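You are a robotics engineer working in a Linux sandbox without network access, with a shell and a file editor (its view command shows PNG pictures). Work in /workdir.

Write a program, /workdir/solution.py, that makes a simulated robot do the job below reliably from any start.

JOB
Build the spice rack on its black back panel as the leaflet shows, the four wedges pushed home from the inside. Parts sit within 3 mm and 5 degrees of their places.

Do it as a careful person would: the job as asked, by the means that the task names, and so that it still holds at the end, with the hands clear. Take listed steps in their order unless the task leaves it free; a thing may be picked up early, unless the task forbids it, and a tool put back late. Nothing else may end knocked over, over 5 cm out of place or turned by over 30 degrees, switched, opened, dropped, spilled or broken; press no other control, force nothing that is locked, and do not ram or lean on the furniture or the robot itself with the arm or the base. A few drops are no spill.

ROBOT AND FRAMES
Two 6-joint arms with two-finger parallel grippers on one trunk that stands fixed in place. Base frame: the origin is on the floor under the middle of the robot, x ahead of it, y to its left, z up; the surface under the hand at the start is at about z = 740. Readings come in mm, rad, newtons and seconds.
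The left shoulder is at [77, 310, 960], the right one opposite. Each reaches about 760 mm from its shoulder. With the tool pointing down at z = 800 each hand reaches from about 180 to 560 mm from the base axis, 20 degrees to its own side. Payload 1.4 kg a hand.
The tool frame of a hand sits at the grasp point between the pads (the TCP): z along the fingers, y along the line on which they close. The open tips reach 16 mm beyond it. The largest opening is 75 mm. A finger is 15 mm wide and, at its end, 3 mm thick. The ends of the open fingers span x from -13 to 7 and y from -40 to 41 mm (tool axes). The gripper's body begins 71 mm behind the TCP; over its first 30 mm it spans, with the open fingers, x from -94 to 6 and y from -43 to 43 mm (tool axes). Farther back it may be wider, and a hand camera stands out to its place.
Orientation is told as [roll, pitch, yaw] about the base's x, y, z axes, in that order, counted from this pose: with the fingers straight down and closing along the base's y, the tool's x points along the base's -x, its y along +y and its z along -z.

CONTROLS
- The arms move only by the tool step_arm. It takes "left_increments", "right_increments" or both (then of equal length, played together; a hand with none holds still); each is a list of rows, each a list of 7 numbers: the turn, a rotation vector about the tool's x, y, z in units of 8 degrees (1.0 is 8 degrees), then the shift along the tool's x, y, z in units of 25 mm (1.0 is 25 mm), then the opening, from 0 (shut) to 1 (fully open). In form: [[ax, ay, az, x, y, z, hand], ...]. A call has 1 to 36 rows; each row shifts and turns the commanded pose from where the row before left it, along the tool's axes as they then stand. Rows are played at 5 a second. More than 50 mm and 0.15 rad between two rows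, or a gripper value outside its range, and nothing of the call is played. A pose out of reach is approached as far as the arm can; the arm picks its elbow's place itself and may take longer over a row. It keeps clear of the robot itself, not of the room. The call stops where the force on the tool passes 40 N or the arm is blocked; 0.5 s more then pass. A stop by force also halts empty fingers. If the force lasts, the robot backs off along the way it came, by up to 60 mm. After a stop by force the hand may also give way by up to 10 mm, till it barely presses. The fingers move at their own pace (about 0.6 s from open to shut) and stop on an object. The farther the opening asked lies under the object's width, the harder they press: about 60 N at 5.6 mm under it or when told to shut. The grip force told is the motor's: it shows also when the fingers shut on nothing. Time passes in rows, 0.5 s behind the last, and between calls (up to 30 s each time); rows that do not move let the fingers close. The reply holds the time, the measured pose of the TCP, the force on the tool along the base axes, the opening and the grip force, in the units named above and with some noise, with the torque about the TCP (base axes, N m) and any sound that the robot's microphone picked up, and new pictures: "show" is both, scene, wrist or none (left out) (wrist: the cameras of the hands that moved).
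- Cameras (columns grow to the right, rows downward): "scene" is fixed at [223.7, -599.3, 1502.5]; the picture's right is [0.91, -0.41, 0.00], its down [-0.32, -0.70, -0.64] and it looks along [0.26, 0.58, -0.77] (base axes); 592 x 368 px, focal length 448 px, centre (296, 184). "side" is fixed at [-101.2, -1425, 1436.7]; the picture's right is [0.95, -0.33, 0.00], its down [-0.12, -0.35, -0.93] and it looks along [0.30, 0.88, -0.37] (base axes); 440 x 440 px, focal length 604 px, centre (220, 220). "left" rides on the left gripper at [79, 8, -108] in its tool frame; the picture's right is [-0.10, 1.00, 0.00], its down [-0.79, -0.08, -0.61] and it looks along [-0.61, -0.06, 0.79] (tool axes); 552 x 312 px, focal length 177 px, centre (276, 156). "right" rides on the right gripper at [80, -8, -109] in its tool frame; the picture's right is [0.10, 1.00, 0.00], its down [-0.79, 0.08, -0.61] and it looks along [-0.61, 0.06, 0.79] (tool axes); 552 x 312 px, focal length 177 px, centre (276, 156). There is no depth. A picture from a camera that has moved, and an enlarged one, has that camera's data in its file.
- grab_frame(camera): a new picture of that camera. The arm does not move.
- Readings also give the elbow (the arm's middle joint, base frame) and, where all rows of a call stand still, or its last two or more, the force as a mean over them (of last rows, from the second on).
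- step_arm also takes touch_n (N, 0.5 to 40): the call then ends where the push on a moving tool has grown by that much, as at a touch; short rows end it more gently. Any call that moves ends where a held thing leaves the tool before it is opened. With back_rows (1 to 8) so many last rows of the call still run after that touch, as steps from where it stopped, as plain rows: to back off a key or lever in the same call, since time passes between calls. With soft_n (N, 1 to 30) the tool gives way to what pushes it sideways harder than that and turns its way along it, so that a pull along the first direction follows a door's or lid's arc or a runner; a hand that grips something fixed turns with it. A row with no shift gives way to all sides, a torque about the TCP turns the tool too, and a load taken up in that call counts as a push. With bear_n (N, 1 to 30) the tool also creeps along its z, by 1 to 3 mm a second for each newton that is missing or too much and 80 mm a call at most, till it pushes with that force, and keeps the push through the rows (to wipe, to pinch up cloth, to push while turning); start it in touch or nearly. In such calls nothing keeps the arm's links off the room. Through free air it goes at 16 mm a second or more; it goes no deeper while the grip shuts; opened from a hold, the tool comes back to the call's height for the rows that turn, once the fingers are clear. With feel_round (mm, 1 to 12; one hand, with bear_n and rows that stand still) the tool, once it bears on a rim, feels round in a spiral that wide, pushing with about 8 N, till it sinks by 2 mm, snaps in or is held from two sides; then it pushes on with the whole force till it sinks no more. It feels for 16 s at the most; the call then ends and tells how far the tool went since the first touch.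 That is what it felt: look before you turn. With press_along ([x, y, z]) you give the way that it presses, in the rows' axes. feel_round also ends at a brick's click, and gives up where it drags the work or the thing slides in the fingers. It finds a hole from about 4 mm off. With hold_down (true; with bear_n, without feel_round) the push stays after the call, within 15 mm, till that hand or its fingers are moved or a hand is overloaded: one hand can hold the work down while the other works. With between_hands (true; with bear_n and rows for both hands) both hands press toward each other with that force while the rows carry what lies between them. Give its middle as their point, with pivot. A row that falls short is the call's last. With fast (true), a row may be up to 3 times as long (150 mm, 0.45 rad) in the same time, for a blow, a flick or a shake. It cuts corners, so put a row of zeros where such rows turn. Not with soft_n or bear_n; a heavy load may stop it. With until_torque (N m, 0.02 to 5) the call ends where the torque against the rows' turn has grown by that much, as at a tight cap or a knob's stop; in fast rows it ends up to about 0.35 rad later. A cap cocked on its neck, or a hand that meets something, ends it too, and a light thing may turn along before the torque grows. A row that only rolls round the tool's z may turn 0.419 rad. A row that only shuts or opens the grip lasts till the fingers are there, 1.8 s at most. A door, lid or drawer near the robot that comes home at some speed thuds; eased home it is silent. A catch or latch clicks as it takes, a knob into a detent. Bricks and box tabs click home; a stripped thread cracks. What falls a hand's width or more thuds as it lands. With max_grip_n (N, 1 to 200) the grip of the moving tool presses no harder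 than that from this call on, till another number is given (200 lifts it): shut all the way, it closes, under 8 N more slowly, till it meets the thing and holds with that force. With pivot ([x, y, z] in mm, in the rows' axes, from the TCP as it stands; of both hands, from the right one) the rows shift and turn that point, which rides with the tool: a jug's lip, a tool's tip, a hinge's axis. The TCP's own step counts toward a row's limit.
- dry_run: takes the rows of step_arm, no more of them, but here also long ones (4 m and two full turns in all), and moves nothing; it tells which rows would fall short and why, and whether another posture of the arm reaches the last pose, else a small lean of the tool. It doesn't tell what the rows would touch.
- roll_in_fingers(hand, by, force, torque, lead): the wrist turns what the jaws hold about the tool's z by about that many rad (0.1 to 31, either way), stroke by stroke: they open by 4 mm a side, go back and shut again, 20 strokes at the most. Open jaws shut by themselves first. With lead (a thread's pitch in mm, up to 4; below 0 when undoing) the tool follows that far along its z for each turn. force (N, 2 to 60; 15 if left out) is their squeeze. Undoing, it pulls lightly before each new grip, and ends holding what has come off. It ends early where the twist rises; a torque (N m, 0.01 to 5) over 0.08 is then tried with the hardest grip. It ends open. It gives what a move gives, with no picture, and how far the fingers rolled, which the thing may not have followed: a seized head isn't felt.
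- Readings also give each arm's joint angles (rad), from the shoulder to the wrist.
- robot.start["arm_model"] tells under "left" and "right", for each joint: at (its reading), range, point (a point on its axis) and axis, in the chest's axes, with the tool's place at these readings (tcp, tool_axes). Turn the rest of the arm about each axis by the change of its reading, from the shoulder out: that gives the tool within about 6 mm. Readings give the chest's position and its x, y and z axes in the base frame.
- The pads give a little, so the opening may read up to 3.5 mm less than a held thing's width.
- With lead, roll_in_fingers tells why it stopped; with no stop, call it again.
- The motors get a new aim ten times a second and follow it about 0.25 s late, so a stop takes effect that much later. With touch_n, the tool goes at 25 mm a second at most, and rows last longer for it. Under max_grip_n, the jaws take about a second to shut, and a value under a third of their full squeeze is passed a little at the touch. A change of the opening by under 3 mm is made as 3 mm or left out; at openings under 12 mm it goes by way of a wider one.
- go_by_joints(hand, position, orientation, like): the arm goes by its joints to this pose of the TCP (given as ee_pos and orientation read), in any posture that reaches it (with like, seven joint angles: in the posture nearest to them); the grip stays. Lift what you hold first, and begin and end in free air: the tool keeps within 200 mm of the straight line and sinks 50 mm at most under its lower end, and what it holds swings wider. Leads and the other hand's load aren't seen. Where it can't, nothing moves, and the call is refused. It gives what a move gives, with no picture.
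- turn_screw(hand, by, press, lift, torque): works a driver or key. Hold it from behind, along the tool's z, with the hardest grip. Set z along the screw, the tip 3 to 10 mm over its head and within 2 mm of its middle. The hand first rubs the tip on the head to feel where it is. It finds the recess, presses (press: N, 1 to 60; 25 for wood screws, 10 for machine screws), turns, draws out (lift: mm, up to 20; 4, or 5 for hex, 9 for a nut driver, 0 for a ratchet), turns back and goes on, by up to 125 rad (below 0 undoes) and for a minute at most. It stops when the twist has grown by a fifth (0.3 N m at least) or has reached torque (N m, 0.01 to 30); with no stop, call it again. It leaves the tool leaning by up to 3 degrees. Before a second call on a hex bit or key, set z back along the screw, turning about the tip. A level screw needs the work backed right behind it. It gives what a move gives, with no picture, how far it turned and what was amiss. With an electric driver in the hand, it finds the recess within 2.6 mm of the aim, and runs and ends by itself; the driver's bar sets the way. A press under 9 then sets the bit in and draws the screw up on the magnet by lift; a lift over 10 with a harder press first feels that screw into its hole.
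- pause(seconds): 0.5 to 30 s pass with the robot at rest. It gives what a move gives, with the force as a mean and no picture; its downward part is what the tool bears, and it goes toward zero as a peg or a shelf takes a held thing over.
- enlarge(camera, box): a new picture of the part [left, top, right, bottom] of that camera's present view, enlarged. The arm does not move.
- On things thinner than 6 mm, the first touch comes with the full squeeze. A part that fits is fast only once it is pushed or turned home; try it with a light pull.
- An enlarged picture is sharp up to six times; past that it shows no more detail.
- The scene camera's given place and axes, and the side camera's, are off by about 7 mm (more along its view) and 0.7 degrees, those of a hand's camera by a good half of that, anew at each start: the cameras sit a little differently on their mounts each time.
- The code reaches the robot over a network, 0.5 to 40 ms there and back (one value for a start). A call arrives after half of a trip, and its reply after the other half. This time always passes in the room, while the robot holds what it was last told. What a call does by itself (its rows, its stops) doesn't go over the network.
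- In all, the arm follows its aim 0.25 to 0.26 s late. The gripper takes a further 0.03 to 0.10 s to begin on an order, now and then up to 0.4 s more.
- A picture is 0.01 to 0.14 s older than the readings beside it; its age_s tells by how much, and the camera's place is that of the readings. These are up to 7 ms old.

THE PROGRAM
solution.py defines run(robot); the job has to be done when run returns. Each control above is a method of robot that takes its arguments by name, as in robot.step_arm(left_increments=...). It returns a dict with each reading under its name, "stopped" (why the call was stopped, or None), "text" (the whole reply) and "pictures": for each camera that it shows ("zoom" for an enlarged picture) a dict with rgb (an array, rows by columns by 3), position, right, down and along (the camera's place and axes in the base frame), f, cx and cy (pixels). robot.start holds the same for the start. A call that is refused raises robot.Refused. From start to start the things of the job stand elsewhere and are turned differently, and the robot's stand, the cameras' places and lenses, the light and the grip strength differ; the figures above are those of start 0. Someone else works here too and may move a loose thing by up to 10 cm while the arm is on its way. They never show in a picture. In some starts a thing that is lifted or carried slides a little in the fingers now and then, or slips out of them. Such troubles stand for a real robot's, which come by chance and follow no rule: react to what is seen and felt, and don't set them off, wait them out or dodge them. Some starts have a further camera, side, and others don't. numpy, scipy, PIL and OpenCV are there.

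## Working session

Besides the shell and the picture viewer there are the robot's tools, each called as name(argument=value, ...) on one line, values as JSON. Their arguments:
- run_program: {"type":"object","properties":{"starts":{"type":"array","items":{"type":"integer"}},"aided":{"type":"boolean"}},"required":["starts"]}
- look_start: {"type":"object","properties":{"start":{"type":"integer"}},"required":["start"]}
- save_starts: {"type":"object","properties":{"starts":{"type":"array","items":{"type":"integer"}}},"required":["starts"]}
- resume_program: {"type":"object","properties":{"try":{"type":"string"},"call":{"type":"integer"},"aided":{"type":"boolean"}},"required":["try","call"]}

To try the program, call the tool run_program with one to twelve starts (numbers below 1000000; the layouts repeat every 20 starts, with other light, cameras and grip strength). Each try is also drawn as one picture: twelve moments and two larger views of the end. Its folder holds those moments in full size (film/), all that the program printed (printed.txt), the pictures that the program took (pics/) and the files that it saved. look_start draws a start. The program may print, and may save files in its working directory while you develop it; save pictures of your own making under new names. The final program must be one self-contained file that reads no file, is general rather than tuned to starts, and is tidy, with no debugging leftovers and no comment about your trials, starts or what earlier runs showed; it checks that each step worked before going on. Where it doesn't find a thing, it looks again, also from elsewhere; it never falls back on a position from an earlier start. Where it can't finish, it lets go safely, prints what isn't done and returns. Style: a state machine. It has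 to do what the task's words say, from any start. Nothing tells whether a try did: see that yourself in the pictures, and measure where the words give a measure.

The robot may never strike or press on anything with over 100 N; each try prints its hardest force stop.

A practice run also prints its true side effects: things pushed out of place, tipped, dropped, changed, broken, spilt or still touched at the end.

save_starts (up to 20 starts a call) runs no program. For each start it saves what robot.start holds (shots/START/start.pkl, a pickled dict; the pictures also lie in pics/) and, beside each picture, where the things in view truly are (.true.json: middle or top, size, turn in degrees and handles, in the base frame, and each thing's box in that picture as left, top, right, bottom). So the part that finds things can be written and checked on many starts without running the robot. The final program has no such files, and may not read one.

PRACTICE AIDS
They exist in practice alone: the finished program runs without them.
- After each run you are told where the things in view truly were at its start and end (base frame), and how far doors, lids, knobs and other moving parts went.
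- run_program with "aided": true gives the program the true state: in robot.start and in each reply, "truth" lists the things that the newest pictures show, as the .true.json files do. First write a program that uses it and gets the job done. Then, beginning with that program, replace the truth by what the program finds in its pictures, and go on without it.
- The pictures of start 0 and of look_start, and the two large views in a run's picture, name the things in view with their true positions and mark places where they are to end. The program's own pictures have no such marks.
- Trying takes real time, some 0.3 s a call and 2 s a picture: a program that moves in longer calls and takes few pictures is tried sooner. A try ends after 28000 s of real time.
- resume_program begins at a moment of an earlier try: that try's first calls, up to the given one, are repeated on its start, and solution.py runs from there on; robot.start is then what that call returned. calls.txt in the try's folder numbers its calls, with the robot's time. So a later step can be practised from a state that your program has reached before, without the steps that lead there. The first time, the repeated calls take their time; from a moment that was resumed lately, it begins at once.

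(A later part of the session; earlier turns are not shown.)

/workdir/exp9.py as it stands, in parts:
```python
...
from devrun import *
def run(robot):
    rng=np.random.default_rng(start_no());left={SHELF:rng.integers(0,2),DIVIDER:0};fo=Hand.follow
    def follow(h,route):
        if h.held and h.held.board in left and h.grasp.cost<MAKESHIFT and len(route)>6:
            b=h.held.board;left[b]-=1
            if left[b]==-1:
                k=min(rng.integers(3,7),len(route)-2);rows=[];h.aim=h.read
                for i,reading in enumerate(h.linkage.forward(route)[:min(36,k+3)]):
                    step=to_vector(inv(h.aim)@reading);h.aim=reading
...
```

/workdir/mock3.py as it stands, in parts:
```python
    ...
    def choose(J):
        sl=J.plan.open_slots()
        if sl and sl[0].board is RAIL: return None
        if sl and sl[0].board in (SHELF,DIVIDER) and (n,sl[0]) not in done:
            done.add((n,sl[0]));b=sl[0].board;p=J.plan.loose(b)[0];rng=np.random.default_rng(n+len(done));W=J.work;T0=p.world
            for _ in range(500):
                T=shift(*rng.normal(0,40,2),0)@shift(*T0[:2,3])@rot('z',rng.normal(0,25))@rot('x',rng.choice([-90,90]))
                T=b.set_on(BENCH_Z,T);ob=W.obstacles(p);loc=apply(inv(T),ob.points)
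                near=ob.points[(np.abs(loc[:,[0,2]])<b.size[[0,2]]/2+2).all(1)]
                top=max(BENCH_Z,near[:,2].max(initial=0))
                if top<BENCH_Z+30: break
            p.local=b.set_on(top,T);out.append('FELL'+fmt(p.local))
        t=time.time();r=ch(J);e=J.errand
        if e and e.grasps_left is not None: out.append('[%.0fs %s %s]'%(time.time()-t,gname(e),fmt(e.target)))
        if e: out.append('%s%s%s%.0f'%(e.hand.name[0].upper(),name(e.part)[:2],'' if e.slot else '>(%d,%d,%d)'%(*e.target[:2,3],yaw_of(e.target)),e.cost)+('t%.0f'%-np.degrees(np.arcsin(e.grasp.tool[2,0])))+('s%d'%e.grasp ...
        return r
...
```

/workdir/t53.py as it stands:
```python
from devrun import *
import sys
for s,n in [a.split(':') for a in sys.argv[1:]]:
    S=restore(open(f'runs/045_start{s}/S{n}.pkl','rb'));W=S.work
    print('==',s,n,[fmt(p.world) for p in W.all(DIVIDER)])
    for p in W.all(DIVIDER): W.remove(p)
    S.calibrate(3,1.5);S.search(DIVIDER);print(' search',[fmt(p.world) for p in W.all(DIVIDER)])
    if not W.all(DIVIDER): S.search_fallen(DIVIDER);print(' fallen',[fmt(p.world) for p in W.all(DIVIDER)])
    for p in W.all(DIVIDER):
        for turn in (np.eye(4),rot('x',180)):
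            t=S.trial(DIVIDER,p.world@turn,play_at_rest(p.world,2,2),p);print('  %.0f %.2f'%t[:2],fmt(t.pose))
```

```bash
cd /workdir; export OMP_NUM_THREADS=1 OPENBLAS_NUM_THREADS=1; sed -i "s/rng.choice(\[-90,90\])/rng.choice([-90,90,180])/" mock3.py; (timeout 100 python3 mock3.py 8 > v/a.txt 2>&1; ) & (python3 t53.py 187:3; timeout 100 python3 mock3.py 3) >v/b.txt 2>&1; wait; cat v/a.txt v/b.txt; sed -i 's/^def run(robot):/def run(robot):\n    LIMIT[1]=25/' exp9.py; cp exp9.py solution.py
```

```text
Not done: 2 x rail, 4 x wedge
8 48s Rra>(340,244,-120)6t32 Rra>(336,-296,119)5t16 Rba>(402,-28,-89)2t10 Lsi1t8 Lsi3t24 FELL(455.4 -192.5 772.5 | 90.0 0.0 8.5) Rsh1t8 FELL(411.3 -221.5 772.5 | 90.0 0.0 -19.5) [7s right shelf u-35 turn0 tilt0 (340.0 50.0 940.0 | 45.0 0.0 160.0)] Rsh>(340,50,160)16t0 {left shelf u48 turn180 tilt8 1.1 SLOT} FELL(488.1 243.9 772.5 | -90.0 0.0 14.2) [8s left divider u-55 turn-0 tilt0 (340.0 -50.0 940.0 | -45.0 0.0 -160.0)] Ldi>(340,-50,-160)21t0 {right divider u24 turn180 tilt8 3.9 SLOT}
== 187 3 []
 search ['(304.9 152.5 769.5 | 180.0 0.0 1.1)']
  823 0.93 (304.5 152.5 769.5 | 180.0 -0.0 1.2)
  572 0.61 (305.2 152.6 769.5 | -0.0 -0.0 1.3)
Not done: 2 x rail, 4 x wedge
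3 45s Lra>(296,244,59)5t8 Rba>(402,-28,-89)2t10 Lsi1t8 Lsi3t24 FELL(423.1 -199.8 772.5 | 90.0 0.0 -2.8) Rsh1t8 FELL(391.0 -252.8 772.5 | 90.0 0.0 -6.2) [7s right shelf u-35 turn0 tilt0 (340.0 50.0 940.0 | 45.0 0.0 160.0)] Rsh>(340,50,160)16t0 {left shelf u48 turn180 tilt8 1.1 SLOT} FELL(492.1 336.1 772.5 | 90.0 -0.0 -63.8) [11s left divider u26 turn0 tilt0 (340.0 -50.0 940.0 | 45.0 0.0 0.0)] Ldi>(340,-50,0)17t0 {right divider u-24 turn0 tilt8 3.8 SLOT}
```

run_program(starts=[180,182,183,185,186,187])

```text
start 180: the program ran to its end; ended at 595 s after 655 calls; force stops 0; side effects: spice shelf is still touched; picture: runs/046_start180/film.png
truly, at the start (base frame, mm): spice rack back middle [499.0, -40.0, 746.0], turned -95.0 degrees; birch side panel middle [500.0, 210.0, 795.0], turned 0.0 degrees; white shelf strip middle [500.0, -215.0, 776.0], turned 0.0 degrees; oak guard rail middle [328.0, 114.0, 744.0], turned 103.0 degrees; walnut wedge middle [645.0, 256.0, 751.0], turned 160.0 degrees; walnut wedge middle [620.0, 310.0, 751.0], turned -15.0 degrees; birch side panel middle [500.0, 155.0, 795.0], turned 0.0 degrees; white shelf strip middle [500.0, -270.0, 776.0], turned 0.0 degrees; oak guard rail middle [309.0, -202.0, 744.0], turned -82.0 degrees; walnut wedge middle [488.0, -335.0, 751.0], turned -18.0 degrees; walnut wedge middle [647.0, -79.0, 751.0], turned 67.0 degrees; black divider middle [500.0, 265.0, 776.0], turned 0.0 degrees; green rocker switch middle [360.0, 510.0, 760.0], turned -90.0 degrees; white rocker switch middle [440.0, 510.0, 760.0], turned -90.0 degrees; clear fuse cover middle [335.0, 630.0, 752.0], turned -90.0 degrees; yellow rocker switch middle [520.0, 510.0, 760.0], turned -90.0 degrees
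truly, at the end (base frame, mm): spice rack back middle [399.0, -35.0, 746.0], turned -90.0 degrees; birch side panel middle [400.0, 65.0, 790.0], turned -1.0 degrees; white shelf strip middle [325.0, -34.0, 782.0], turned 89.0 degrees; oak guard rail middle [410.0, 335.0, 744.0], turned -180.0 degrees; walnut wedge middle [645.0, 256.0, 751.0], turned 160.0 degrees; walnut wedge middle [620.0, 310.0, 751.0], turned -15.0 degrees; birch side panel middle [399.0, -135.0, 790.0], turned -1.0 degrees; white shelf strip middle [336.0, 49.0, 940.0], turned 0.0 degrees; oak guard rail middle [421.0, -421.0, 744.0], turned -165.0 degrees; walnut wedge middle [488.0, -335.0, 751.0], turned -18.0 degrees; walnut wedge middle [647.0, -79.0, 751.0], turned 67.0 degrees; black divider middle [500.0, 265.0, 776.0], turned 0.0 degrees; leaflet middle [784.0, -20.0, 873.0], turned -93.0 degrees
back_offs 10 again 3 | Setback: forced slip | END BUDGET

start 182: the program ran to its end; ended at 606 s after 576 calls; force stops 0; side effects: spice shelf is still touched; picture: runs/046_start182/film.png
truly, at the start (base frame, mm): spice rack back middle [530.0, -10.0, 746.0], turned 93.0 degrees; birch side panel middle [500.0, 210.0, 795.0], turned 0.0 degrees; white shelf strip middle [500.0, -215.0, 776.0], turned 0.0 degrees; oak guard rail middle [321.0, 122.0, 744.0], turned -104.0 degrees; walnut wedge middle [384.0, 324.0, 751.0], turned 114.0 degrees; walnut wedge middle [667.0, 199.0, 751.0], turned -18.0 degrees; birch side panel middle [500.0, 155.0, 795.0], turned 0.0 degrees; white shelf strip middle [500.0, -270.0, 776.0], turned 0.0 degrees; oak guard rail middle [318.0, -216.0, 744.0], turned 86.0 degrees; walnut wedge middle [303.0, -388.0, 751.0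], turned -104.0 degrees; walnut wedge middle [385.0, -374.0, 751.0], turned 50.0 degrees; black divider middle [500.0, 265.0, 776.0], turned 0.0 degrees; green rocker switch middle [360.0, 510.0, 760.0], turned -90.0 degrees; white rocker switch middle [440.0, 510.0, 760.0], turned -90.0 degrees; clear fuse cover middle [335.0, 630.0, 752.0], turned -90.0 degrees; yellow rocker switch middle [520.0, 510.0, 760.0], turned -90.0 degrees
truly, at the end (base frame, mm): spice rack back middle [404.0, -30.0, 746.0], turned 89.0 degrees; birch side panel middle [402.0, -131.0, 790.0], turned 179.0 degrees; white shelf strip middle [478.0, -32.0, 782.0], turned 89.0 degrees; oak guard rail middle [567.0, 336.0, 744.0], turned 0.0 degrees; walnut wedge middle [384.0, 324.0, 751.0], turned 114.0 degrees; walnut wedge middle [667.0, 199.0, 751.0], turned -18.0 degrees; birch side panel middle [404.0, 69.0, 790.0], turned 179.0 degrees; white shelf strip middle [388.0, -31.0, 782.0], turned 89.0 degrees; oak guard rail middle [584.0, -362.0, 744.0], turned 15.0 degrees; walnut wedge middle [303.0, -388.0, 751.0], turned -104.0 degrees; walnut wedge middle [385.0, -374.0, 751.0], turned 50.0 degrees; black divider middle [500.0, 265.0, 776.0], turned 0.0 degrees; leaflet middle [764.0, -56.0, 873.0], turned -92.0 degrees; green plug middle [427.0, -521.0, 747.0], turned 0.0 degrees; green plug middle [382.0, -521.0, 747.0], turned 0.0 degrees
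back_offs 0 again 0 | Setback: forced slip | END BUDGET

start 183: the program ran to its end; ended at 562 s after 531 calls; force stops 0; side effects: spice divider is still touched; picture: runs/046_start183/film.png
truly, at the start (base frame, mm): spice rack back middle [462.0, -13.0, 746.0], turned -91.0 degrees; birch side panel middle [450.0, 210.0, 795.0], turned 0.0 degrees; white shelf strip middle [450.0, -215.0, 776.0], turned 0.0 degrees; oak guard rail middle [278.0, 142.0, 744.0], turned -87.0 degrees; walnut wedge middle [289.0, 347.0, 751.0], turned 77.0 degrees; walnut wedge middle [591.0, 291.0, 751.0], turned -119.0 degrees; birch side panel middle [450.0, 155.0, 795.0], turned 0.0 degrees; white shelf strip middle [450.0, -270.0, 776.0], turned 0.0 degrees; oak guard rail middle [275.0, -205.0, 744.0], turned -84.0 degrees; walnut wedge middle [581.0, -181.0, 751.0], turned -6.0 degrees; walnut wedge middle [452.0, -393.0, 751.0], turned -31.0 degrees; black divider middle [450.0, 265.0, 776.0], turned 0.0 degrees; green rocker switch middle [310.0, 510.0, 760.0], turned -90.0 degrees; white rocker switch middle [390.0, 510.0, 760.0], turned -90.0 degrees; clear fuse cover middle [285.0, 630.0, 752.0], turned -90.0 degrees; yellow rocker switch middle [470.0, 510.0, 760.0], turned -90.0 degrees
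truly, at the end (base frame, mm): spice rack back middle [408.0, -33.0, 746.0], turned -91.0 degrees; birch side panel middle [409.0, 67.0, 790.0], turned -1.0 degrees; white shelf strip middle [422.0, -34.0, 782.0], turned 89.0 degrees; oak guard rail middle [306.0, 248.0, 744.0], turned 60.0 degrees; walnut wedge middle [289.0, 347.0, 751.0], turned 77.0 degrees; walnut wedge middle [591.0, 291.0, 751.0], turned -119.0 degrees; birch side panel middle [405.0, -133.0, 790.0], turned -1.0 degrees; white shelf strip middle [332.0, -32.0, 782.0], turned 89.0 degrees; oak guard rail middle [275.0, -205.0, 744.0], turned -84.0 degrees; walnut wedge middle [581.0, -181.0, 751.0], turned -6.0 degrees; walnut wedge middle [452.0, -393.0, 751.0], turned -31.0 degrees; black divider middle [411.0, 119.0, 797.0], turned -1.0 degrees; blue plug middle [293.0, -521.0, 747.0], turned 0.0 degrees; green plug middle [332.0, -521.0, 747.0], turned 0.0 degrees; blue plug middle [247.0, -521.0, 747.0], turned 0.0 degrees; green plug middle [378.0, -521.0, 747.0], turned 0.0 degrees
back_offs 0 again 0 | Setback: forced slip | Setback: forced slip | END BUDGET

start 185: the program ran to its end; ended at 586 s after 523 calls; force stops 0; side effects: spice shelf is still touched; picture: runs/046_start185/film.png
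truly, at the start (base frame, mm): spice rack back middle [491.0, -22.0, 746.0], turned 96.0 degrees; birch side panel middle [500.0, 210.0, 795.0], turned 0.0 degrees; white shelf strip middle [500.0, -215.0, 776.0], turned 0.0 degrees; oak guard rail middle [297.0, 85.0, 744.0], turned 79.0 degrees; walnut wedge middle [708.0, 268.0, 751.0], turned 7.0 degrees; walnut wedge middle [681.0, 360.0, 751.0], turned 63.0 degrees; birch side panel middle [500.0, 155.0, 795.0], turned 0.0 degrees; white shelf strip middle [500.0, -270.0, 776.0], turned 0.0 degrees; oak guard rail middle [300.0, -285.0, 744.0], turned -104.0 degrees; walnut wedge middle [635.0, -60.0, 751.0], turned 114.0 degrees; walnut wedge middle [512.0, -328.0, 751.0], turned -145.0 degrees; black divider middle [500.0, 265.0, 776.0], turned 0.0 degrees; green rocker switch middle [360.0, 510.0, 760.0], turned -90.0 degrees; clear fuse cover middle [335.0, 630.0, 752.0], turned -90.0 degrees; white rocker switch middle [440.0, 510.0, 760.0], turned -90.0 degrees; yellow rocker switch middle [520.0, 510.0, 760.0], turned -90.0 degrees
truly, at the end (base frame, mm): spice rack back middle [397.0, -36.0, 746.0], turned 90.0 degrees; birch side panel middle [397.0, -136.0, 790.0], turned 180.0 degrees; white shelf strip middle [382.0, -37.0, 782.0], turned 90.0 degrees; oak guard rail middle [439.0, 336.0, 744.0], turned 180.0 degrees; walnut wedge middle [708.0, 268.0, 751.0], turned 7.0 degrees; walnut wedge middle [681.0, 360.0, 751.0], turned 63.0 degrees; birch side panel middle [398.0, 64.0, 790.0], turned 180.0 degrees; white shelf strip middle [365.0, -276.0, 779.0], turned -46.0 degrees; oak guard rail middle [424.0, -419.0, 744.0], turned -165.0 degrees; walnut wedge middle [635.0, -60.0, 751.0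], turned 114.0 degrees; walnut wedge middle [512.0, -328.0, 751.0], turned -145.0 degrees; black divider middle [500.0, 265.0, 776.0], turned 0.0 degrees; green plug middle [427.0, -521.0, 747.0], turned 0.0 degrees; green plug middle [382.0, -521.0, 747.0], turned 0.0 degrees; blue plug middle [342.0, -521.0, 747.0], turned 0.0 degrees; blue plug middle [297.0, -521.0, 747.0], turned 0.0 degrees
back_offs 0 again 0 | Setback: forced slip | Setback: a shelf is not where it was | END BUDGET

start 186: the program ran to its end; ended at 584 s after 672 calls; force stops 0; side effects: spice shelf is still touched; picture: runs/046_start186/film.png
truly, at the start (base frame, mm): spice rack back middle [454.0, -25.0, 746.0], turned -99.0 degrees; birch side panel middle [450.0, 210.0, 795.0], turned 0.0 degrees; white shelf strip middle [450.0, -215.0, 776.0], turned 0.0 degrees; oak guard rail middle [277.0, 124.0, 744.0], turned -84.0 degrees; walnut wedge middle [567.0, 325.0, 751.0], turned 72.0 degrees; walnut wedge middle [477.0, 328.0, 751.0], turned -9.0 degrees; birch side panel middle [450.0, 155.0, 795.0], turned 0.0 degrees; white shelf strip middle [450.0, -270.0, 776.0], turned 0.0 degrees; oak guard rail middle [276.0, -249.0, 744.0], turned 87.0 degrees; walnut wedge middle [293.0, -71.0, 751.0], turned 73.0 degrees; walnut wedge middle [564.0, -381.0, 751.0], turned 108.0 degrees; black divider middle [450.0, 265.0, 776.0], turned 0.0 degrees; green rocker switch middle [310.0, 510.0, 760.0], turned -90.0 degrees; white rocker switch middle [390.0, 510.0, 760.0], turned -90.0 degrees; clear fuse cover middle [285.0, 630.0, 752.0], turned -90.0 degrees; yellow rocker switch middle [470.0, 510.0, 760.0], turned -90.0 degrees
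truly, at the end (base frame, mm): spice rack back middle [409.0, -34.0, 746.0], turned -92.0 degrees; birch side panel middle [412.0, 68.0, 790.0], turned -2.0 degrees; white shelf strip middle [335.0, -30.0, 787.0], turned 88.0 degrees; oak guard rail middle [269.0, -216.0, 744.0], turned -75.0 degrees; walnut wedge middle [567.0, 325.0, 751.0], turned 72.0 degrees; walnut wedge middle [477.0, 328.0, 751.0], turned -9.0 degrees; birch side panel middle [407.0, -132.0, 790.0], turned -2.0 degrees; white shelf strip middle [414.0, -175.0, 765.0], turned 2.0 degrees; oak guard rail middle [373.0, -407.0, 744.0], turned 15.0 degrees; walnut wedge middle [359.0, 336.0, 751.0], turned -180.0 degrees; walnut wedge middle [564.0, -381.0, 751.0], turned 108.0 degrees; black divider middle [450.0, 265.0, 776.0], turned 0.0 degrees; leaflet middle [715.0, -121.0, 873.0], turned -87.0 degrees
back_offs 8 again 2 | Setback: forced slip | END BUDGET

start 187: the program ran to its end; ended at 590 s after 554 calls; force stops 0; side effects: none; picture: runs/046_start187/film.png
truly, at the start (base frame, mm): spice rack back middle [528.0, -33.0, 746.0], turned -101.0 degrees; birch side panel middle [500.0, 210.0, 795.0], turned 0.0 degrees; white shelf strip middle [500.0, -215.0, 776.0], turned 0.0 degrees; oak guard rail middle [610.0, 311.0, 744.0], turned 177.0 degrees; walnut wedge middle [367.0, 252.0, 751.0], turned -81.0 degrees; walnut wedge middle [539.0, 368.0, 751.0], turned -155.0 degrees; birch side panel middle [500.0, 155.0, 795.0], turned 0.0 degrees; white shelf strip middle [500.0, -270.0, 776.0], turned 0.0 degrees; oak guard rail middle [324.0, -38.0, 744.0], turned 67.0 degrees; walnut wedge middle [475.0, -367.0, 751.0], turned 4.0 degrees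; walnut wedge middle [511.0, -424.0, 751.0], turned -64.0 degrees; black divider middle [500.0, 265.0, 776.0], turned 0.0 degrees; green rocker switch middle [360.0, 510.0, 760.0], turned -90.0 degrees; clear fuse cover middle [335.0, 630.0, 752.0], turned -90.0 degrees; white rocker switch middle [440.0, 510.0, 760.0], turned -90.0 degrees; yellow rocker switch middle [520.0, 510.0, 760.0], turned -90.0 degrees
truly, at the end (base frame, mm): spice rack back middle [407.0, -35.0, 746.0], turned -91.0 degrees; birch side panel middle [409.0, 65.0, 790.0], turned -1.0 degrees; white shelf strip middle [422.0, -36.0, 782.0], turned 89.0 degrees; oak guard rail middle [610.0, 311.0, 744.0], turned 177.0 degrees; walnut wedge middle [367.0, 252.0, 751.0], turned -81.0 degrees; walnut wedge middle [539.0, 368.0, 751.0], turned -155.0 degrees; birch side panel middle [406.0, -135.0, 790.0], turned -1.0 degrees; white shelf strip middle [332.0, -35.0, 782.0], turned 89.0 degrees; oak guard rail middle [294.0, -349.0, 744.0], turned -90.0 degrees; walnut wedge middle [475.0, -367.0, 751.0], turned 4.0 degrees; walnut wedge middle [511.0, -424.0, 751.0], turned -64.0 degrees; black divider middle [428.0, 141.0, 762.0], turned -24.0 degrees; green rocker switch middle [360.0, 510.0, 760.0], turned -90.0 degrees; white rocker switch middle [440.0, 510.0, 760.0], turned -90.0 degrees; yellow rocker switch middle [520.0, 510.0, 760.0], turned -90.0 degrees; clear fuse cover middle [335.0, 630.0, 752.0], turned -90.0 degrees
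back_offs 0 again 0 | Setback: forced slip | Setback: forced slip | END BUDGET
```

```bash
cd /workdir; uptime; ps aux --sort=-%cpu | head -4 | cut -c1-150; for s in 180 186; do echo "=== $s"; grep -A70 DROP runs/046_start$s/log.txt | cut -c1-330 | head -46; done
```

```text
 13:28:59 up 21:39,  0 users,  load average: 0.34, 0.67, 0.81
USER       PID %CPU %MEM    VSZ   RSS TTY      STAT START   TIME COMMAND
root      9643  0.8  0.0      0     0 ?        I    07:00   3:16 [kdamond.0]
root         1  0.7  0.3  67500 15192 ?        S<Ll Dec25   9:56 /process_api --firecracker-init --addr 0.0.0.0:2024 --max-ws-buffer-size 32768 --bloc
=== 180
DROP row 5 of 18 at [ 450. -204.  884.]
Setback: forced slip

 recover c263
 survey c265 110s back(401 -35 746|-90) shelf(502 -214 776|0) rail(423 -422 745|15) rail(411 335 745|-180) divider(501 265 776|-0) wedge(649 -77 751|67) wedge(490 -334 751|-17) wedge(621 310 751|-15) wedge(647 256 751|160) shelf(426 -180 766|-179)
choose 21s right shelf u-48 turn0 tilt0 cost 15.5 from (502 -214|0) SLOT (0 -75|180)
 pick_up c298 L38(0.97) L39(0.97) L40(1.00) line_up c316 L41(0.97) eyes 2 mirror 1
 insert0 c324 home*3 L42(0.94)[0.2 0.5 62.4|0.2 0.8 62.7] Fz1 push[0.6 0.2 53.0|0.6 0.2 53.5] L43(0.96)[0.9 0.1 52.6|0.9 0.2 53.2] Fz0 ->1
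 insert1 c340 home*2 L45(0.92)[0.7 0.4 32.9|0.7 0.2 33.0] Fz2 push[-0.4 -0.2 23.7|-0.4 -0.3 24.0] L46(0.97)[0.1 0.4 24.2|0.1 0.2 23.6] Fz2 ->2
 insert2 c361 push[-1.6 0.9 4.0|-1.6 0.6 5.8] L47(0.96 shelf 1.3/1.6)[-0.6 0.5 2.6|-0.5 0.1 9.8] Fz23 ->2 push[-0.1 0.7 4.5|-0.1 0.6 6.9][-3.1 1.3 3.2|-3.1 1.3 5.9][-1.2 1.1 4.1|-1.2 1.0 6.1] L48(0.94 rival+21 shelf 2.6/2.8 f 4.0/0.7)[-1.1 -0.0 0.8|-0.9 -0.2 9.2] Fz27 ->2
 back_off c377
 insert2 c377 push[-0.4 -0.6 5.4|-0.4 -0.6 7.2] L49(0.96 shelf 1.1/1.8 f 3.6/0.5)[-1.0 0.0 0.9|-0.8 -0.3 9.1] Fz27 ->2 push[0.4 0.5 4.4|0.4 -0.0 6.0][-2.7 1.3 2.7|-2.7 1.0 4.8][-0.3 0.7 4.4|-0.2 0.1 5.6] L50(0.94 shelf 1.4/2.3 f 4.2/0.6)[-1.0 -0.1 0.8|-0.9 -0.3 9.1] Fz29 ->2
 back_off c393
 insert2 c393 push[-0.2 -0.4 5.2|-0.2 -0.2 6.5] L51(0.80 shelf 0.8/1.6 f 3.8/0.5)[-0.6 1.5 2.5|-0.5 -0.1 9.5] Fz28 ->2 push[0.2 1.7 4.5|0.2 0.2 6.5][-2.2 2.8 4.2|-2.2 1.3 6.1][-0.7 1.7 4.8|-0.7 0.6 6.0] L52(0.88 shelf 1.0/1.9 f 4.9/0.8)[-0.5 1.9 2.7|-0.4 0.1 9.5] Fz30 ->2
 back_off c409
 release c409 L53(0.87 back 3.1/0.3 shelf 0.9/2.2 f 2.7/0.3) off 10.6
choose 2s right shelf u-48 turn0 tilt8 cost 0.4 from (327 -33|90) SLOT (0 -75|180)
 take_hold_again c418 L54(0.82) L55(1.00) L56(1.00 shelf 2.3/1.5) L57(1.00 -side) L58(1.00 rival+13 -side)
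 insert2 c438 push[-3.5 -0.4 2.5|-3.4 0.6 6.4] L59(1.00 back 2.7/0.3)[-1.1 -0.5 1.2|-0.9 -0.3 10.2] Fz24 ->2 push[-0.1 0.1 5.2|-0.1 0.4 6.9][-3.7 1.4 1.8|-3.7 1.8 5.6][-1.6 0.1 4.5|-1.6 0.8 6.5] L60(1.00 shelf 1.4/2.4)[-1.2 -0.7 2.8|-1.0 -0.4 10.3] Fz26 ->2
 back_off c448
 insert2 c448 push[-1.0 -0.9 5.3|-1.0 -0.5 8.6] L61(1.00)[-1.3 -0.4 2.9|-1.2 -0.4 10.5] Fz29 ->2 push[-0.0 0.6 5.1|-0.0 0.2 6.7][-2.6 1.4 3.6|-2.6 1.3 6.6][-1.4 0.9 4.1|-1.4 0.9 6.2] L62(1.00 shelf 1.1/1.9 f 4.2/0.6)[-1.2 -0.3 2.8|-1.1 -0.3 10.3] Fz31 ->2
 back_off c458
 insert2 c458 push[-0.3 -0.7 6.7|-0.3 -0.3 8.4] L63(1.00 shelf 0.9/1.5 f 3.5/0.5)[-1.1 -0.3 3.2|-1.0 -0.3 10.1] Fz31 ->2 push[0.7 0.1 7.0|0.7 -0.1 7.8][-1.7 0.7 5.7|-1.6 0.7 7.5][-0.3 0.3 6.2|-0.3 0.1 6.9] L64(1.00 shelf 0.9/1.8 f 3.9/0.6 -side) L65(1.00 f 3.4/0.5 -side)[-1.0 -0.4 4.4|-0.9 -0.2 10.0] Fz36 ->2
 back_off c471
 release c471 L66(0.93 back 4.8/0.2 f 3.4/0.5 -side) off 10.7
choose 1s right shelf u-48 turn0 tilt8 cost 0.4 from (328 -33|89) SLOT (0 -75|180)
 take_hold_again c477 L67(0.68) L68(0.99 shelf 1.9/1.7) L69(1.00) L70(1.00 shelf 1.7/1.5 f 2.9/0.3 -side) L71(1.00 rival+8 -side)
 insert2 c496 push[-4.7 0.1 2.5|-4.7 0.8 7.9] L72(1.00 back 2.7/0.4)[-1.2 -0.9 2.6|-1.0 -0.5 10.4] Fz26 ->2 push[-1.1 -0.2 3.9|-1.1 0.5 6.9][-4.1 1.1 1.0|-4.0 1.7 6.2][-2.1 0.3 2.6|-2.1 0.9 6.0] L73(1.00 shelf 1.0/1.7 f 2.5/0.3)[-1.0 -0.9 2.8|-0.9 -0.4 10.0] Fz27 ->2
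 back_off c506
 insert2 c506 push[-0.7 -0.5 5.3|-0.7 -0.3 8.1] L74(1.00)[-1.2 -0.4 2.6|-1.0 -0.4 10.1] Fz30 ->2 push[0.2 -0.5 5.9|0.2 -0.3 7.9][-2.1 0.6 4.9|-2.1 0.6 7.6][-0.5 -0.6 5.3|-0.5 -0.2 7.0] L75(1.00 shelf 1.1/1.7 f 3.2/0.6 -side) L76(1.00 f 2.9/0.5 -side)[-0.6 -0.6 5.2|-0.5 -0.6 9.3] Fz33 ->2
 back_off c519
 insert2 c519 push[-0.1 -1.2 6.5|-0.1 -0.8 8.4] L77(1.00 f 2.8/0.5 -side) L78(1.00 -side)[-0.5 -0.4 6.3|-0.5 -0.5 9.2] Fz33 ->2 push[1.0 0.2 8.0|1.0 -0.3 8.4][-2.1 0.4 5.8|-2.1 0.1 7.9][-0.7 -0.3 6.7|-0.7 -0.6 7.6] L79(1.00 f 2.7/0.5)[-0.3 -0.2 7.3|-0.3 -0.5 8.5] Fz36 ->2
 back_off c532
 release c532 L80(0.89 back 4.8/0.3 f 4.4/0.7 -side) off 8.8
choose 1s right shelf u-48 turn0 tilt8 cost 0.4 from (328 -33|90) SLOT (0 -75|180)
 take_hold_again c538 L81(0.79 shelf 3.2/0.7) L82(0.99) L83(1.00) L84(1.00 f 3.9/0.5 -side) L85(1.00 f 3.3/0.4 -side)
 insert2 c556 push[-4.7 0.1 2.4|-4.7 0.9 6.0] L86(1.00 back 2.9/0.2 -side) L87(1.00 -side)[-0.3 -0.6 7.2|-0.3 -0.5 8.6] Fz26 ->2 push[-0.8 0.3 5.2|-0.8 0.4 6.4][-4.8 1.4 1.7|-4.7 1.7 5.2][-2.5 0.5 3.1|-2.5 0.6 5.6] L88(1.00 -side) L89(1.00 -side)[-0.7 -0.7 5.3|-0.7 -0.7 8.4] Fz29 ->2
 back_off c572
 insert2 c572 push[-0.7 -1.1 5.9|-0.7 -0.8 7.6] L90(1.00 -side) L91(1.00)[-2.2 0.2 -2.3|-2.1 -0.2 2.8] Fz29 ->2 push[0.6 -2.0 1.8|0.6 -2.1 3.1][-4.0 1.2 -0.8|-4.0 0.9 2.7][-0.8 -1.6 1.4|-0.8 -1.8 3.2] L92(1.00 f 3.5/0.9)[-0.5 -0.2 -0.5|-0.5 -0.0 0.8] Fz23 ->3
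 release c585 L93(0.92 f 5.1/0.8) off 0.9
choose 12s right shelf u-113 turn164 tilt-0 cost 22.1 from (426 -180|-179) to (336 -280|120)
 pick_up c591 L94(0.99 shelf 5.2/4.3) L95(0.85) L96(0.99) put_down c609 L97(1.00) td(1.6 2N) td(2.0 13N) td(4.3 21N) L98(0.57 f 3.9/0.1)
choose 7s right shelf u-35 turn180 tilt-0 cost 18.4 from (335 -279|119) to (340 50|180)
 pick_up c622 L99(0.47 f 3.3/0.2) L100(0.46 f 3.5/0.1) L101(0.50 shelf 1.0/2.4)
 pass_on c637 L102(0.67 rival+105 shelf 2.0/9.8) L103(0.87)END BUDGET
=== 186
DROP row 5 of 18 at [ 427. -203.  885.]
Setback: forced slip

 recover c298
 survey c300 102s back(410 -34 746|-92) shelf(456 -215 776|0) rail(374 -406 745|15) rail(270 -216 744|105) divider(450 265 776|0) wedge(359 336 751|-180) wedge(477 328 751|-9) wedge(568 325 751|72) wedge(565 -381 751|108) shelf(413 -170 765|-1)
choose 35s right shelf u-65 turn0 tilt8 cost 12.5 from (456 -215|0) SLOT (0 -75|180)
 pick_up c338 L42(0.97) L43(0.93) L44(0.95) line_up c356 L45(0.96 shelf 3.0/0.4) eyes 2 mirror 1
 insert0 c365 home*1 L46(0.97)[0.6 0.4 61.9|0.6 0.3 63.4] Fz1 push[0.7 0.3 52.8|0.8 -0.3 54.1] L47(0.95)[0.3 0.4 52.5|0.3 0.2 53.7] Fz1 ->1
 insert1 c379 home*3 L49(1.00)[0.3 0.4 32.5|0.3 0.2 32.9] Fz2 push[-0.4 -0.2 24.5|-0.4 -0.4 24.1] L50(0.99)[-0.4 0.2 23.8|-0.4 0.2 23.7] Fz1 ->2
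 insert2 c401 push[-1.8 2.2 5.4|-1.8 2.1 5.8] L51(1.00 shelf 3.5/3.1 f 3.7/0.6)[-0.6 0.4 1.5|-0.5 0.1 10.3] Fz26 ->2 push[1.8 0.4 7.0|1.8 0.7 5.5][-1.1 0.7 5.3|-1.1 0.8 5.1][0.5 -0.0 5.1|0.5 0.1 4.9] L52(1.00 shelf 1.5/2.3 f 5.6/0.6)[-1.4 0.4 2.3|-1.3 -0.6 9.2] Fz27 ->2
 back_off c417
 insert2 c417 push[0.2 -0.4 6.5|0.2 -0.4 6.2] L53(1.00 shelf 1.4/2.2 f 5.0/0.7)[-1.6 0.2 1.5|-1.5 -0.9 8.7] Fz28 ->2 push[1.7 0.0 7.3|1.7 -1.1 4.8][-1.6 0.6 5.0|-1.6 -0.3 4.7][-0.2 0.7 5.5|-0.2 -0.6 5.2] L54(0.99 shelf 1.4/1.7 f 3.4/0.5 f 2.8/0.3)[-2.1 -0.5 0.7|-2.0 -1.2 7.2] Fz28 ->2
 back_off c433
 insert2 c433 push[-0.4 -0.5 4.6|-0.4 -1.2 5.3] L55(1.00 f 5.8/0.6 f 2.8/0.5 -side) L56(1.00 f 5.1/0.4)[-0.2 2.1 6.4|-0.1 -0.6 9.2] Fz28 ->2 push[2.3 2.8 6.6|2.3 -0.3 5.3][-1.3 1.6 3.8|-1.3 -0.5 4.1][0.4 1.0 6.4|0.4 -0.8 4.3] L57(0.99 shelf 2.8/1.5 f 4.4/0.3)[0.2 2.4 7.0|0.2 -0.1 9.1] Fz28 ->2
 back_off c455
 release c455 L58(0.89 shelf 1.2/2.2 f 3.1/0.7) off 10.8
choose 1s right shelf u-48 turn0 tilt8 cost 0.4 from (336 -30|89) SLOT (0 -75|180)
 take_hold_again c464 L59(0.94 shelf 3.5/1.9) L60(0.94) L61(0.91 shelf 3.0/2.4) L62(1.00 -side) L63(0.96 -side)
 insert2 c483 push[-3.8 -0.3 2.7|-3.7 0.9 6.8] L64(1.00 -side) L65(1.00 -side)[-1.4 -1.0 6.2|-1.4 -0.6 10.7] Fz24 ->2 push[-0.8 0.5 5.3|-0.8 0.3 7.0][-4.0 0.8 2.4|-3.9 0.9 5.7][-1.7 -0.6 6.2|-1.7 -0.5 7.1] L66(0.95 f 3.6/1.0 -side) L67(1.00 f 3.4/0.7 -side)[-1.1 -1.3 9.2|-1.1 -0.9 10.3] Fz27 ->2
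 back_off c499
 insert2 c499 push[-1.9 -1.0 6.9|-1.9 -0.8 8.7] L68(1.00 f 4.9/0.8 -side) L69(1.00 f 4.4/0.6 -side)[-1.1 -1.2 9.8|-1.1 -0.9 10.3] Fz29 ->2 push[0.4 -0.2 7.9|0.4 -1.0 7.9][-3.6 0.1 3.8|-3.6 -0.6 6.1][-1.5 -0.8 4.9|-1.5 -1.4 5.7] L70(1.00 f 3.2/0.4 -side) L71(1.00 f 2.8/0.3 -side)[-2.2 -0.3 4.8|-2.2 -0.7 9.0] Fz27 ->2
 back_off c515
 insert2 c515 push[-1.6 -0.7 6.2|-1.6 -0.9 8.1] L72(1.00 f 2.7/0.3 -side) L73(1.00 -side)[-1.6 -0.5 6.9|-1.6 -0.8 9.0] Fz28 ->2 push[-0.4 0.1 6.1|-0.4 -0.7 6.3][-3.7 0.5 4.0|-3.6 -0.4 6.2][-1.8 -0.3 4.3|-1.8 -1.0 5.6] L74(1.00 -side) L75(1.00 -side)[-1.5 -0.2 6.8|-1.5 -0.8 8.7] Fz28 ->2
 back_off c531
 release c531 L76(0.87 back 4.2/0.5 f 4.9/1.0) off 10.0
choose 1s left shelf u48 turn180 tilt8 cost 0.4 from (337 -29|89) SLOT (0 -75|180)
 take_hold_again c537 L77(0.93 shelf 3.3/1.5) L78(0.57) L79(0.91 shelf 2.1/2.0) L80(0.53 -side) L81(0.64 back 6.4/2.9 -side)
 back_off c556 L82(0.60 f 2.5/0.2 -side) L83(0.98 rival+406 shelf 0.7/1.5 f 7.9/0.6 back 5.5/2.6 -side) L84(0.92 f 4.5/1.0) L85(0.93 f 3.4/0.5) L86(0.93) L87(0.95) line_up c579 L88(0.95) eyes 2 mirror 1
 insert0 c587 home*4 L90(0.94)[-0.5 0.4 62.7|-0.5 0.1 63.1] Fz2 push[-0.0 0.4 53.5|-0.0 0.0 53.8] L91(0.94)[-0.2 0.4 53.9|-0.2 0.2 54.2] Fz0 ->1
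 insert1 c610 home*4 L94(0.97)[-0.4 -0.8 32.8|-0.4 -1.0 32.2] Fz2 push[-0.7 -0.7 23.3|-0.7 -0.9 22.3] L95(0.98)[-0.3 0.0 23.4|-0.3 -0.1 22.3] Fz1 ->2
 insert2 c639 push[2.2 0.1 2.2|2.3 -0.4 -0.5] L96(0.97 shelf 4.3/3.8)[-0.5 0.3 1.0|-0.4 -0.8 7.1] Fz12 ->2 push[3.3 0.5 2.3|3.3 -0.0 -0.2][-0.1 0.7 2.2|-0.1 0.6 0.6][1.6 0.1 2.2|1.6 -0.5 -0.4] L97(0.87 shelf 3.4/3.0)[-0.5 0.1 1.1|-0.4 -1.0 6.2] Fz16 ->2
 back_off c655
 insert2 c655 push[-1.3 0.5 2.4|-1.3 0.5 2.2] L98(0.89 shelf 2.1/1.8)[-0.7 0.1 1.3|-0.7 -1.0 6.2] Fz12 ->2 push[3.5 -0.2 3.4|3.6 -2.0 -0.9][-0.3 -0.1 2.7|-0.3 -1.5 0.7][1.6 -0.9 2.6|1.6 -2.7 -0.6] L99(0.84 rival+30 shelf 3.5/2.7 -side)END BUDGET
```

```bash
cd /workdir; for s in 182 183 185 187; do echo "=== $s"; grep -A70 DROP runs/046_start$s/log.txt | grep -v '^$' | cut -c1-250 | head -26; done
```

```text
=== 182
DROP row 3 of 17 at [ 495. -186.  854.]
Setback: forced slip
 recover c414
 survey c416 99s back(405 -29 746|89) rail(585 -360 745|15) rail(569 336 744|-180) divider(501 266 776|-0) wedge(385 325 751|114) wedge(668 200 751|-18) wedge(386 -372 751|50) wedge(304 -386 751|-104) shelf(480 -239 773|180)
choose 5s right shelf u35 turn-180 tilt0 cost 23.8 from (480 -239|180) to (340 50|-20)
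 pick_up c454 L58(0.98) L59(0.99) L60(0.81)
 pass_on c470 L61(0.72) L62(0.74) L63(0.88) put_down c494 L64(1.00 rival+9 shelf 3.3/4.2) td(-0.7 2N) td(3.3 15N) L65(1.00)
choose 2s right shelf u48 turn180 tilt16 cost 1.4 from (279 193|-90) SLOT (0 -75|180)
 pick_up c505 L66(1.00) L67(0.99) L68(0.99) line_up c526 L69(0.99 shelf 2.3/2.1) eyes 2 mirror 1
 insert0 c535 home*5 L70(0.99)[0.6 0.7 62.4|0.6 0.5 62.2] Fz-0 push[-0.5 0.5 52.9|-0.5 0.0 53.1] L71(0.99)[0.2 0.8 52.6|0.2 0.5 52.4] Fz1 ->1
 insert1 c553 home*3 L73(0.99)[-0.7 -0.2 31.5|-0.7 -0.4 31.8] Fz1 push[-0.7 -0.7 22.2|-0.7 -1.0 22.9] L74(0.99)[-0.5 -0.6 22.1|-0.5 -0.5 23.5] Fz1 ->2
 insert2 c575 push[1.4 -1.7 -0.8|1.4 -1.7 -1.3]END BUDGET
=== 183
DROP row 6 of 18 at [ 438. -160.  887.]
Setback: forced slip
 recover c323
 survey c325 122s back(407 -31 746|-91) rail(305 249 745|-120) rail(275 -204 744|96) divider(449 265 776|0) wedge(581 -180 751|-5) wedge(591 292 751|-119) wedge(452 -391 751|-31) wedge(289 348 751|77) shelf(436 -183 767|12)
choose 21s right shelf u-70 turn0 tilt0 cost 22.5 from (436 -183|12) to (464 -336|0)
 pick_up c361 L43(0.96) L44(0.97) L45(0.96) put_down c374 L46(0.94) td(0.3 2N) td(3.3 12N) L47(0.98 shelf 3.1/0.5)
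choose 1s right shelf u-48 turn0 tilt16 cost 1.2 from (464 -337|-1) SLOT (0 15|180)
 pick_up c385 L48(1.00) L49(0.99) L50(1.00) line_up c398 L51(0.97) eyes 2 mirror 1
 insert0 c407 home*5 L53(0.97)[-0.2 -0.3 63.3|-0.2 0.1 63.5] Fz0 push[-0.2 -0.0 53.1|-0.2 0.2 53.0] L54(0.97)[-0.6 0.3 52.9|-0.6 0.7 53.0] Fz1 ->1
 insert1 c431 home*1 L55(0.95)[-0.6 0.2 32.1|-0.6 0.6 32.2] Fz2 push[0.2 -0.8 24.0|0.2 -0.4 23.5] L56(0.98)[-0.2 0.1 23.2|-0.2 0.3 23.1] Fz1 ->2
 insert2 c445 push[-1.1 0.8 -1.4|-1.1 0.9 -0.6] L57(0.98)[-0.6 0.6 -0.2|-0.6 0.4 0.0] Fz10 ->3
 release c452 L58(0.97) off 0.7
choose 2s left divider u0 turn0 tilt8 cost 1.0 from (449 265|0) SLOT (0 -30|90)
 pick_up c461 L59(1.00) L60(0.98) L61(0.98) line_up c477
DROP row 6 of 13 at [395.  90. 894.]
 TEXT c478 heard: thud
Setback: forced slip
 recover c479
 survey c481 67s back(408 -32 746|-91) rail(306 248 744|-120) rail(276 -205 744|96) wedge(582 -180 751|-6) wedge(591 292 751|-119) wedge(453 -392 751|-31) wedge(289 347 751|77) divider(411 124 760|-1)
choose 21s left divider u-26 turn0 tilt0 cost 21.6 from (411 124|-1) to (248 24|-90)
 pick_up c513 L62(0.89) L63(0.84) L64(1.00) put_down c531END BUDGET
=== 185
DROP row 3 of 19 at [ 468. -245.  879.]
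Setback: forced slip
 recover c330
 survey c332 125s back(400 -36 745|90) shelf(502 -211 776|-0) rail(439 336 745|-180) rail(427 -417 744|15) divider(501 265 776|0) wedge(637 -59 751|114) wedge(681 361 751|64) wedge(515 -327 751|-145) wedge(708 268 751|6)
choose 3s right shelf u-48 turn0 tilt0 cost 1.0 from (502 -211|-0) SLOT (0 15|0)
 pick_up c364 L49(0.90) L50(0.00 -shelf)Setback: a shelf is not where it was
 recover c372
 survey c374 107s back(400 -36 745|90) rail(440 336 744|-180) rail(427 -418 744|15) divider(501 265 776|0) wedge(637 -59 751|114) wedge(681 361 751|64) wedge(515 -327 751|-145) wedge(708 268 751|7) shelf(503 -213 775|-180) shelf(411 -237 772|-179)
choose 22s right shelf u-70 turn180 tilt20 cost 18.6 from (503 -213|-180) to (276 -40|-90)
 pick_up c408 L51(0.97 shelf 2.3/3.6) L52(0.96 shelf 1.2/3.7) L53(1.00) put_down c421 L54(0.93) td(0.0 2N) td(1.4 8N) td(3.9 13N) L55(0.97)
choose 3s right shelf u48 turn180 tilt8 cost 0.8 from (276 -41|-90) SLOT (0 15|180)
 pick_up c433 L56(0.96) L57(0.93) L58(1.00) line_up c446 L59(0.98) eyes 2 mirror 1
 insert0 c455 home*2 L60(0.95)[0.7 -0.6 62.9|0.7 -0.8 62.8] Fz0 push[-0.2 1.2 54.5|-0.2 1.0 54.4] L61(0.95)[-0.6 0.8 54.8|-0.6 0.6 55.3] Fz2 ->1
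 insert1 c470 home*2 L62(0.94)[0.1 -0.1 33.3|0.1 -0.4 33.8] Fz2 push[-0.4 0.1 23.6|-0.4 -0.0 23.7] L63(0.98)[-0.1 -0.1 23.2|-0.1 -0.2 23.6] Fz-0 ->2
 insert2 c485 push[0.7 -0.5 -0.5|0.7 -0.6 -0.9] L64(0.97)[-0.0 -0.1 0.4|-0.0 -0.6 0.2] Fz8 ->3
 release c492 L65(0.96) off 0.4
choose 8s right shelf u-70 turn180 tilt0 cost 18.6 from (411 -237|-179) to (368 -276|135)
 pick_up c501 L66(0.97 rival+145 shelf 7.5/13.7) TEXT c507 right hand : row 4 (row 4: joint 4 at its end (1 is at the shoulder); short by 3.0 mm and 0.017 rad)
 TEXT c508 right hand : row 1 (row 1: joint 4 at its end (1 is at the shoulder); short by 7.0 mm and 0.07 rad)
 TEXT c509 right hand : row 1 (row 1: joint 4 at its end (1 is at the shoulder); short by 5.0 mm and 0.052 rad)
 L67(0.98) L68(0.93 shelf 4.3/3.7) put_down c517 L69(1.00) td(-0.1 0N)END BUDGET
=== 187
DROP row 4 of 18 at [ 467. -191.  889.]
 TEXT c338 heard: thud
Setback: forced slip
 recover c339
 survey c341 128s back(409 -35 746|-91) rail(295 -348 744|-90) rail(611 311 744|177) divider(501 265 776|0) wedge(369 252 751|-80) wedge(476 -366 751|4) wedge(512 -423 751|-65) wedge(541 368 751|-155) shelf(464 -188 767|4)
choose 10s right shelf u-35 turn0 tilt0 cost 21.8 from (464 -188|4) to (388 -324|-75)
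 pick_up c377 L46(0.98) L47(0.86) L48(0.97) put_down c394 L49(1.00) td(1.8 1N) td(4.2 13N) L50(0.99)
choose 2s right shelf u-48 turn0 tilt0 cost 1.3 from (389 -325|-75) SLOT (0 15|180)
 pick_up c406 L51(0.98) L52(0.99 f 3.0/0.1) L53(1.00 shelf 6.3/0.4) line_up c420 L54(1.00 rival+20) eyes 2 mirror 1
 insert0 c429 home*8 L56(0.98)[-0.4 -0.9 61.9|-0.4 -0.5 63.7] Fz0 push[-0.9 -0.9 52.5|-0.9 -0.2 54.3] L57(0.97)[-0.9 -0.1 52.3|-0.9 0.2 54.1] Fz-1 ->1
 insert1 c456 home*4 L59(0.99)[-0.4 0.1 33.7|-0.4 -0.1 33.5] Fz-1 push[0.0 -0.8 25.0|0.0 -1.0 24.6] L60(0.99)[-0.1 -0.3 24.7|-0.1 -0.3 24.5] Fz1 ->2
 insert2 c479 push[-1.2 -0.3 -1.3|-1.2 -0.1 -0.8] L61(0.97)[-0.5 0.2 -0.5|-0.5 0.3 0.1] Fz7 ->3
 release c486 L62(0.94) off 1.0
choose 2s left divider u0 turn0 tilt8 cost 1.0 from (501 265|0) SLOT (0 -30|90)
 pick_up c495 L63(0.86) L64(0.92) L65(0.89) line_up c514
DROP row 5 of 14 at [437. 133. 883.]
Setback: forced slip
 recover c516
 survey c518 63s back(409 -35 746|-91) rail(295 -348 744|-90) rail(611 311 744|177) wedge(369 252 751|-80) wedge(476 -366 751|4) wedge(512 -424 751|-64) wedge(540 368 751|-155) divider(430 140 762|156)
choose 7s right divider u26 turn-0 tilt0 cost 17.5 from (430 140|156) to (340 50|0)
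 pick_up c553END BUDGET
```

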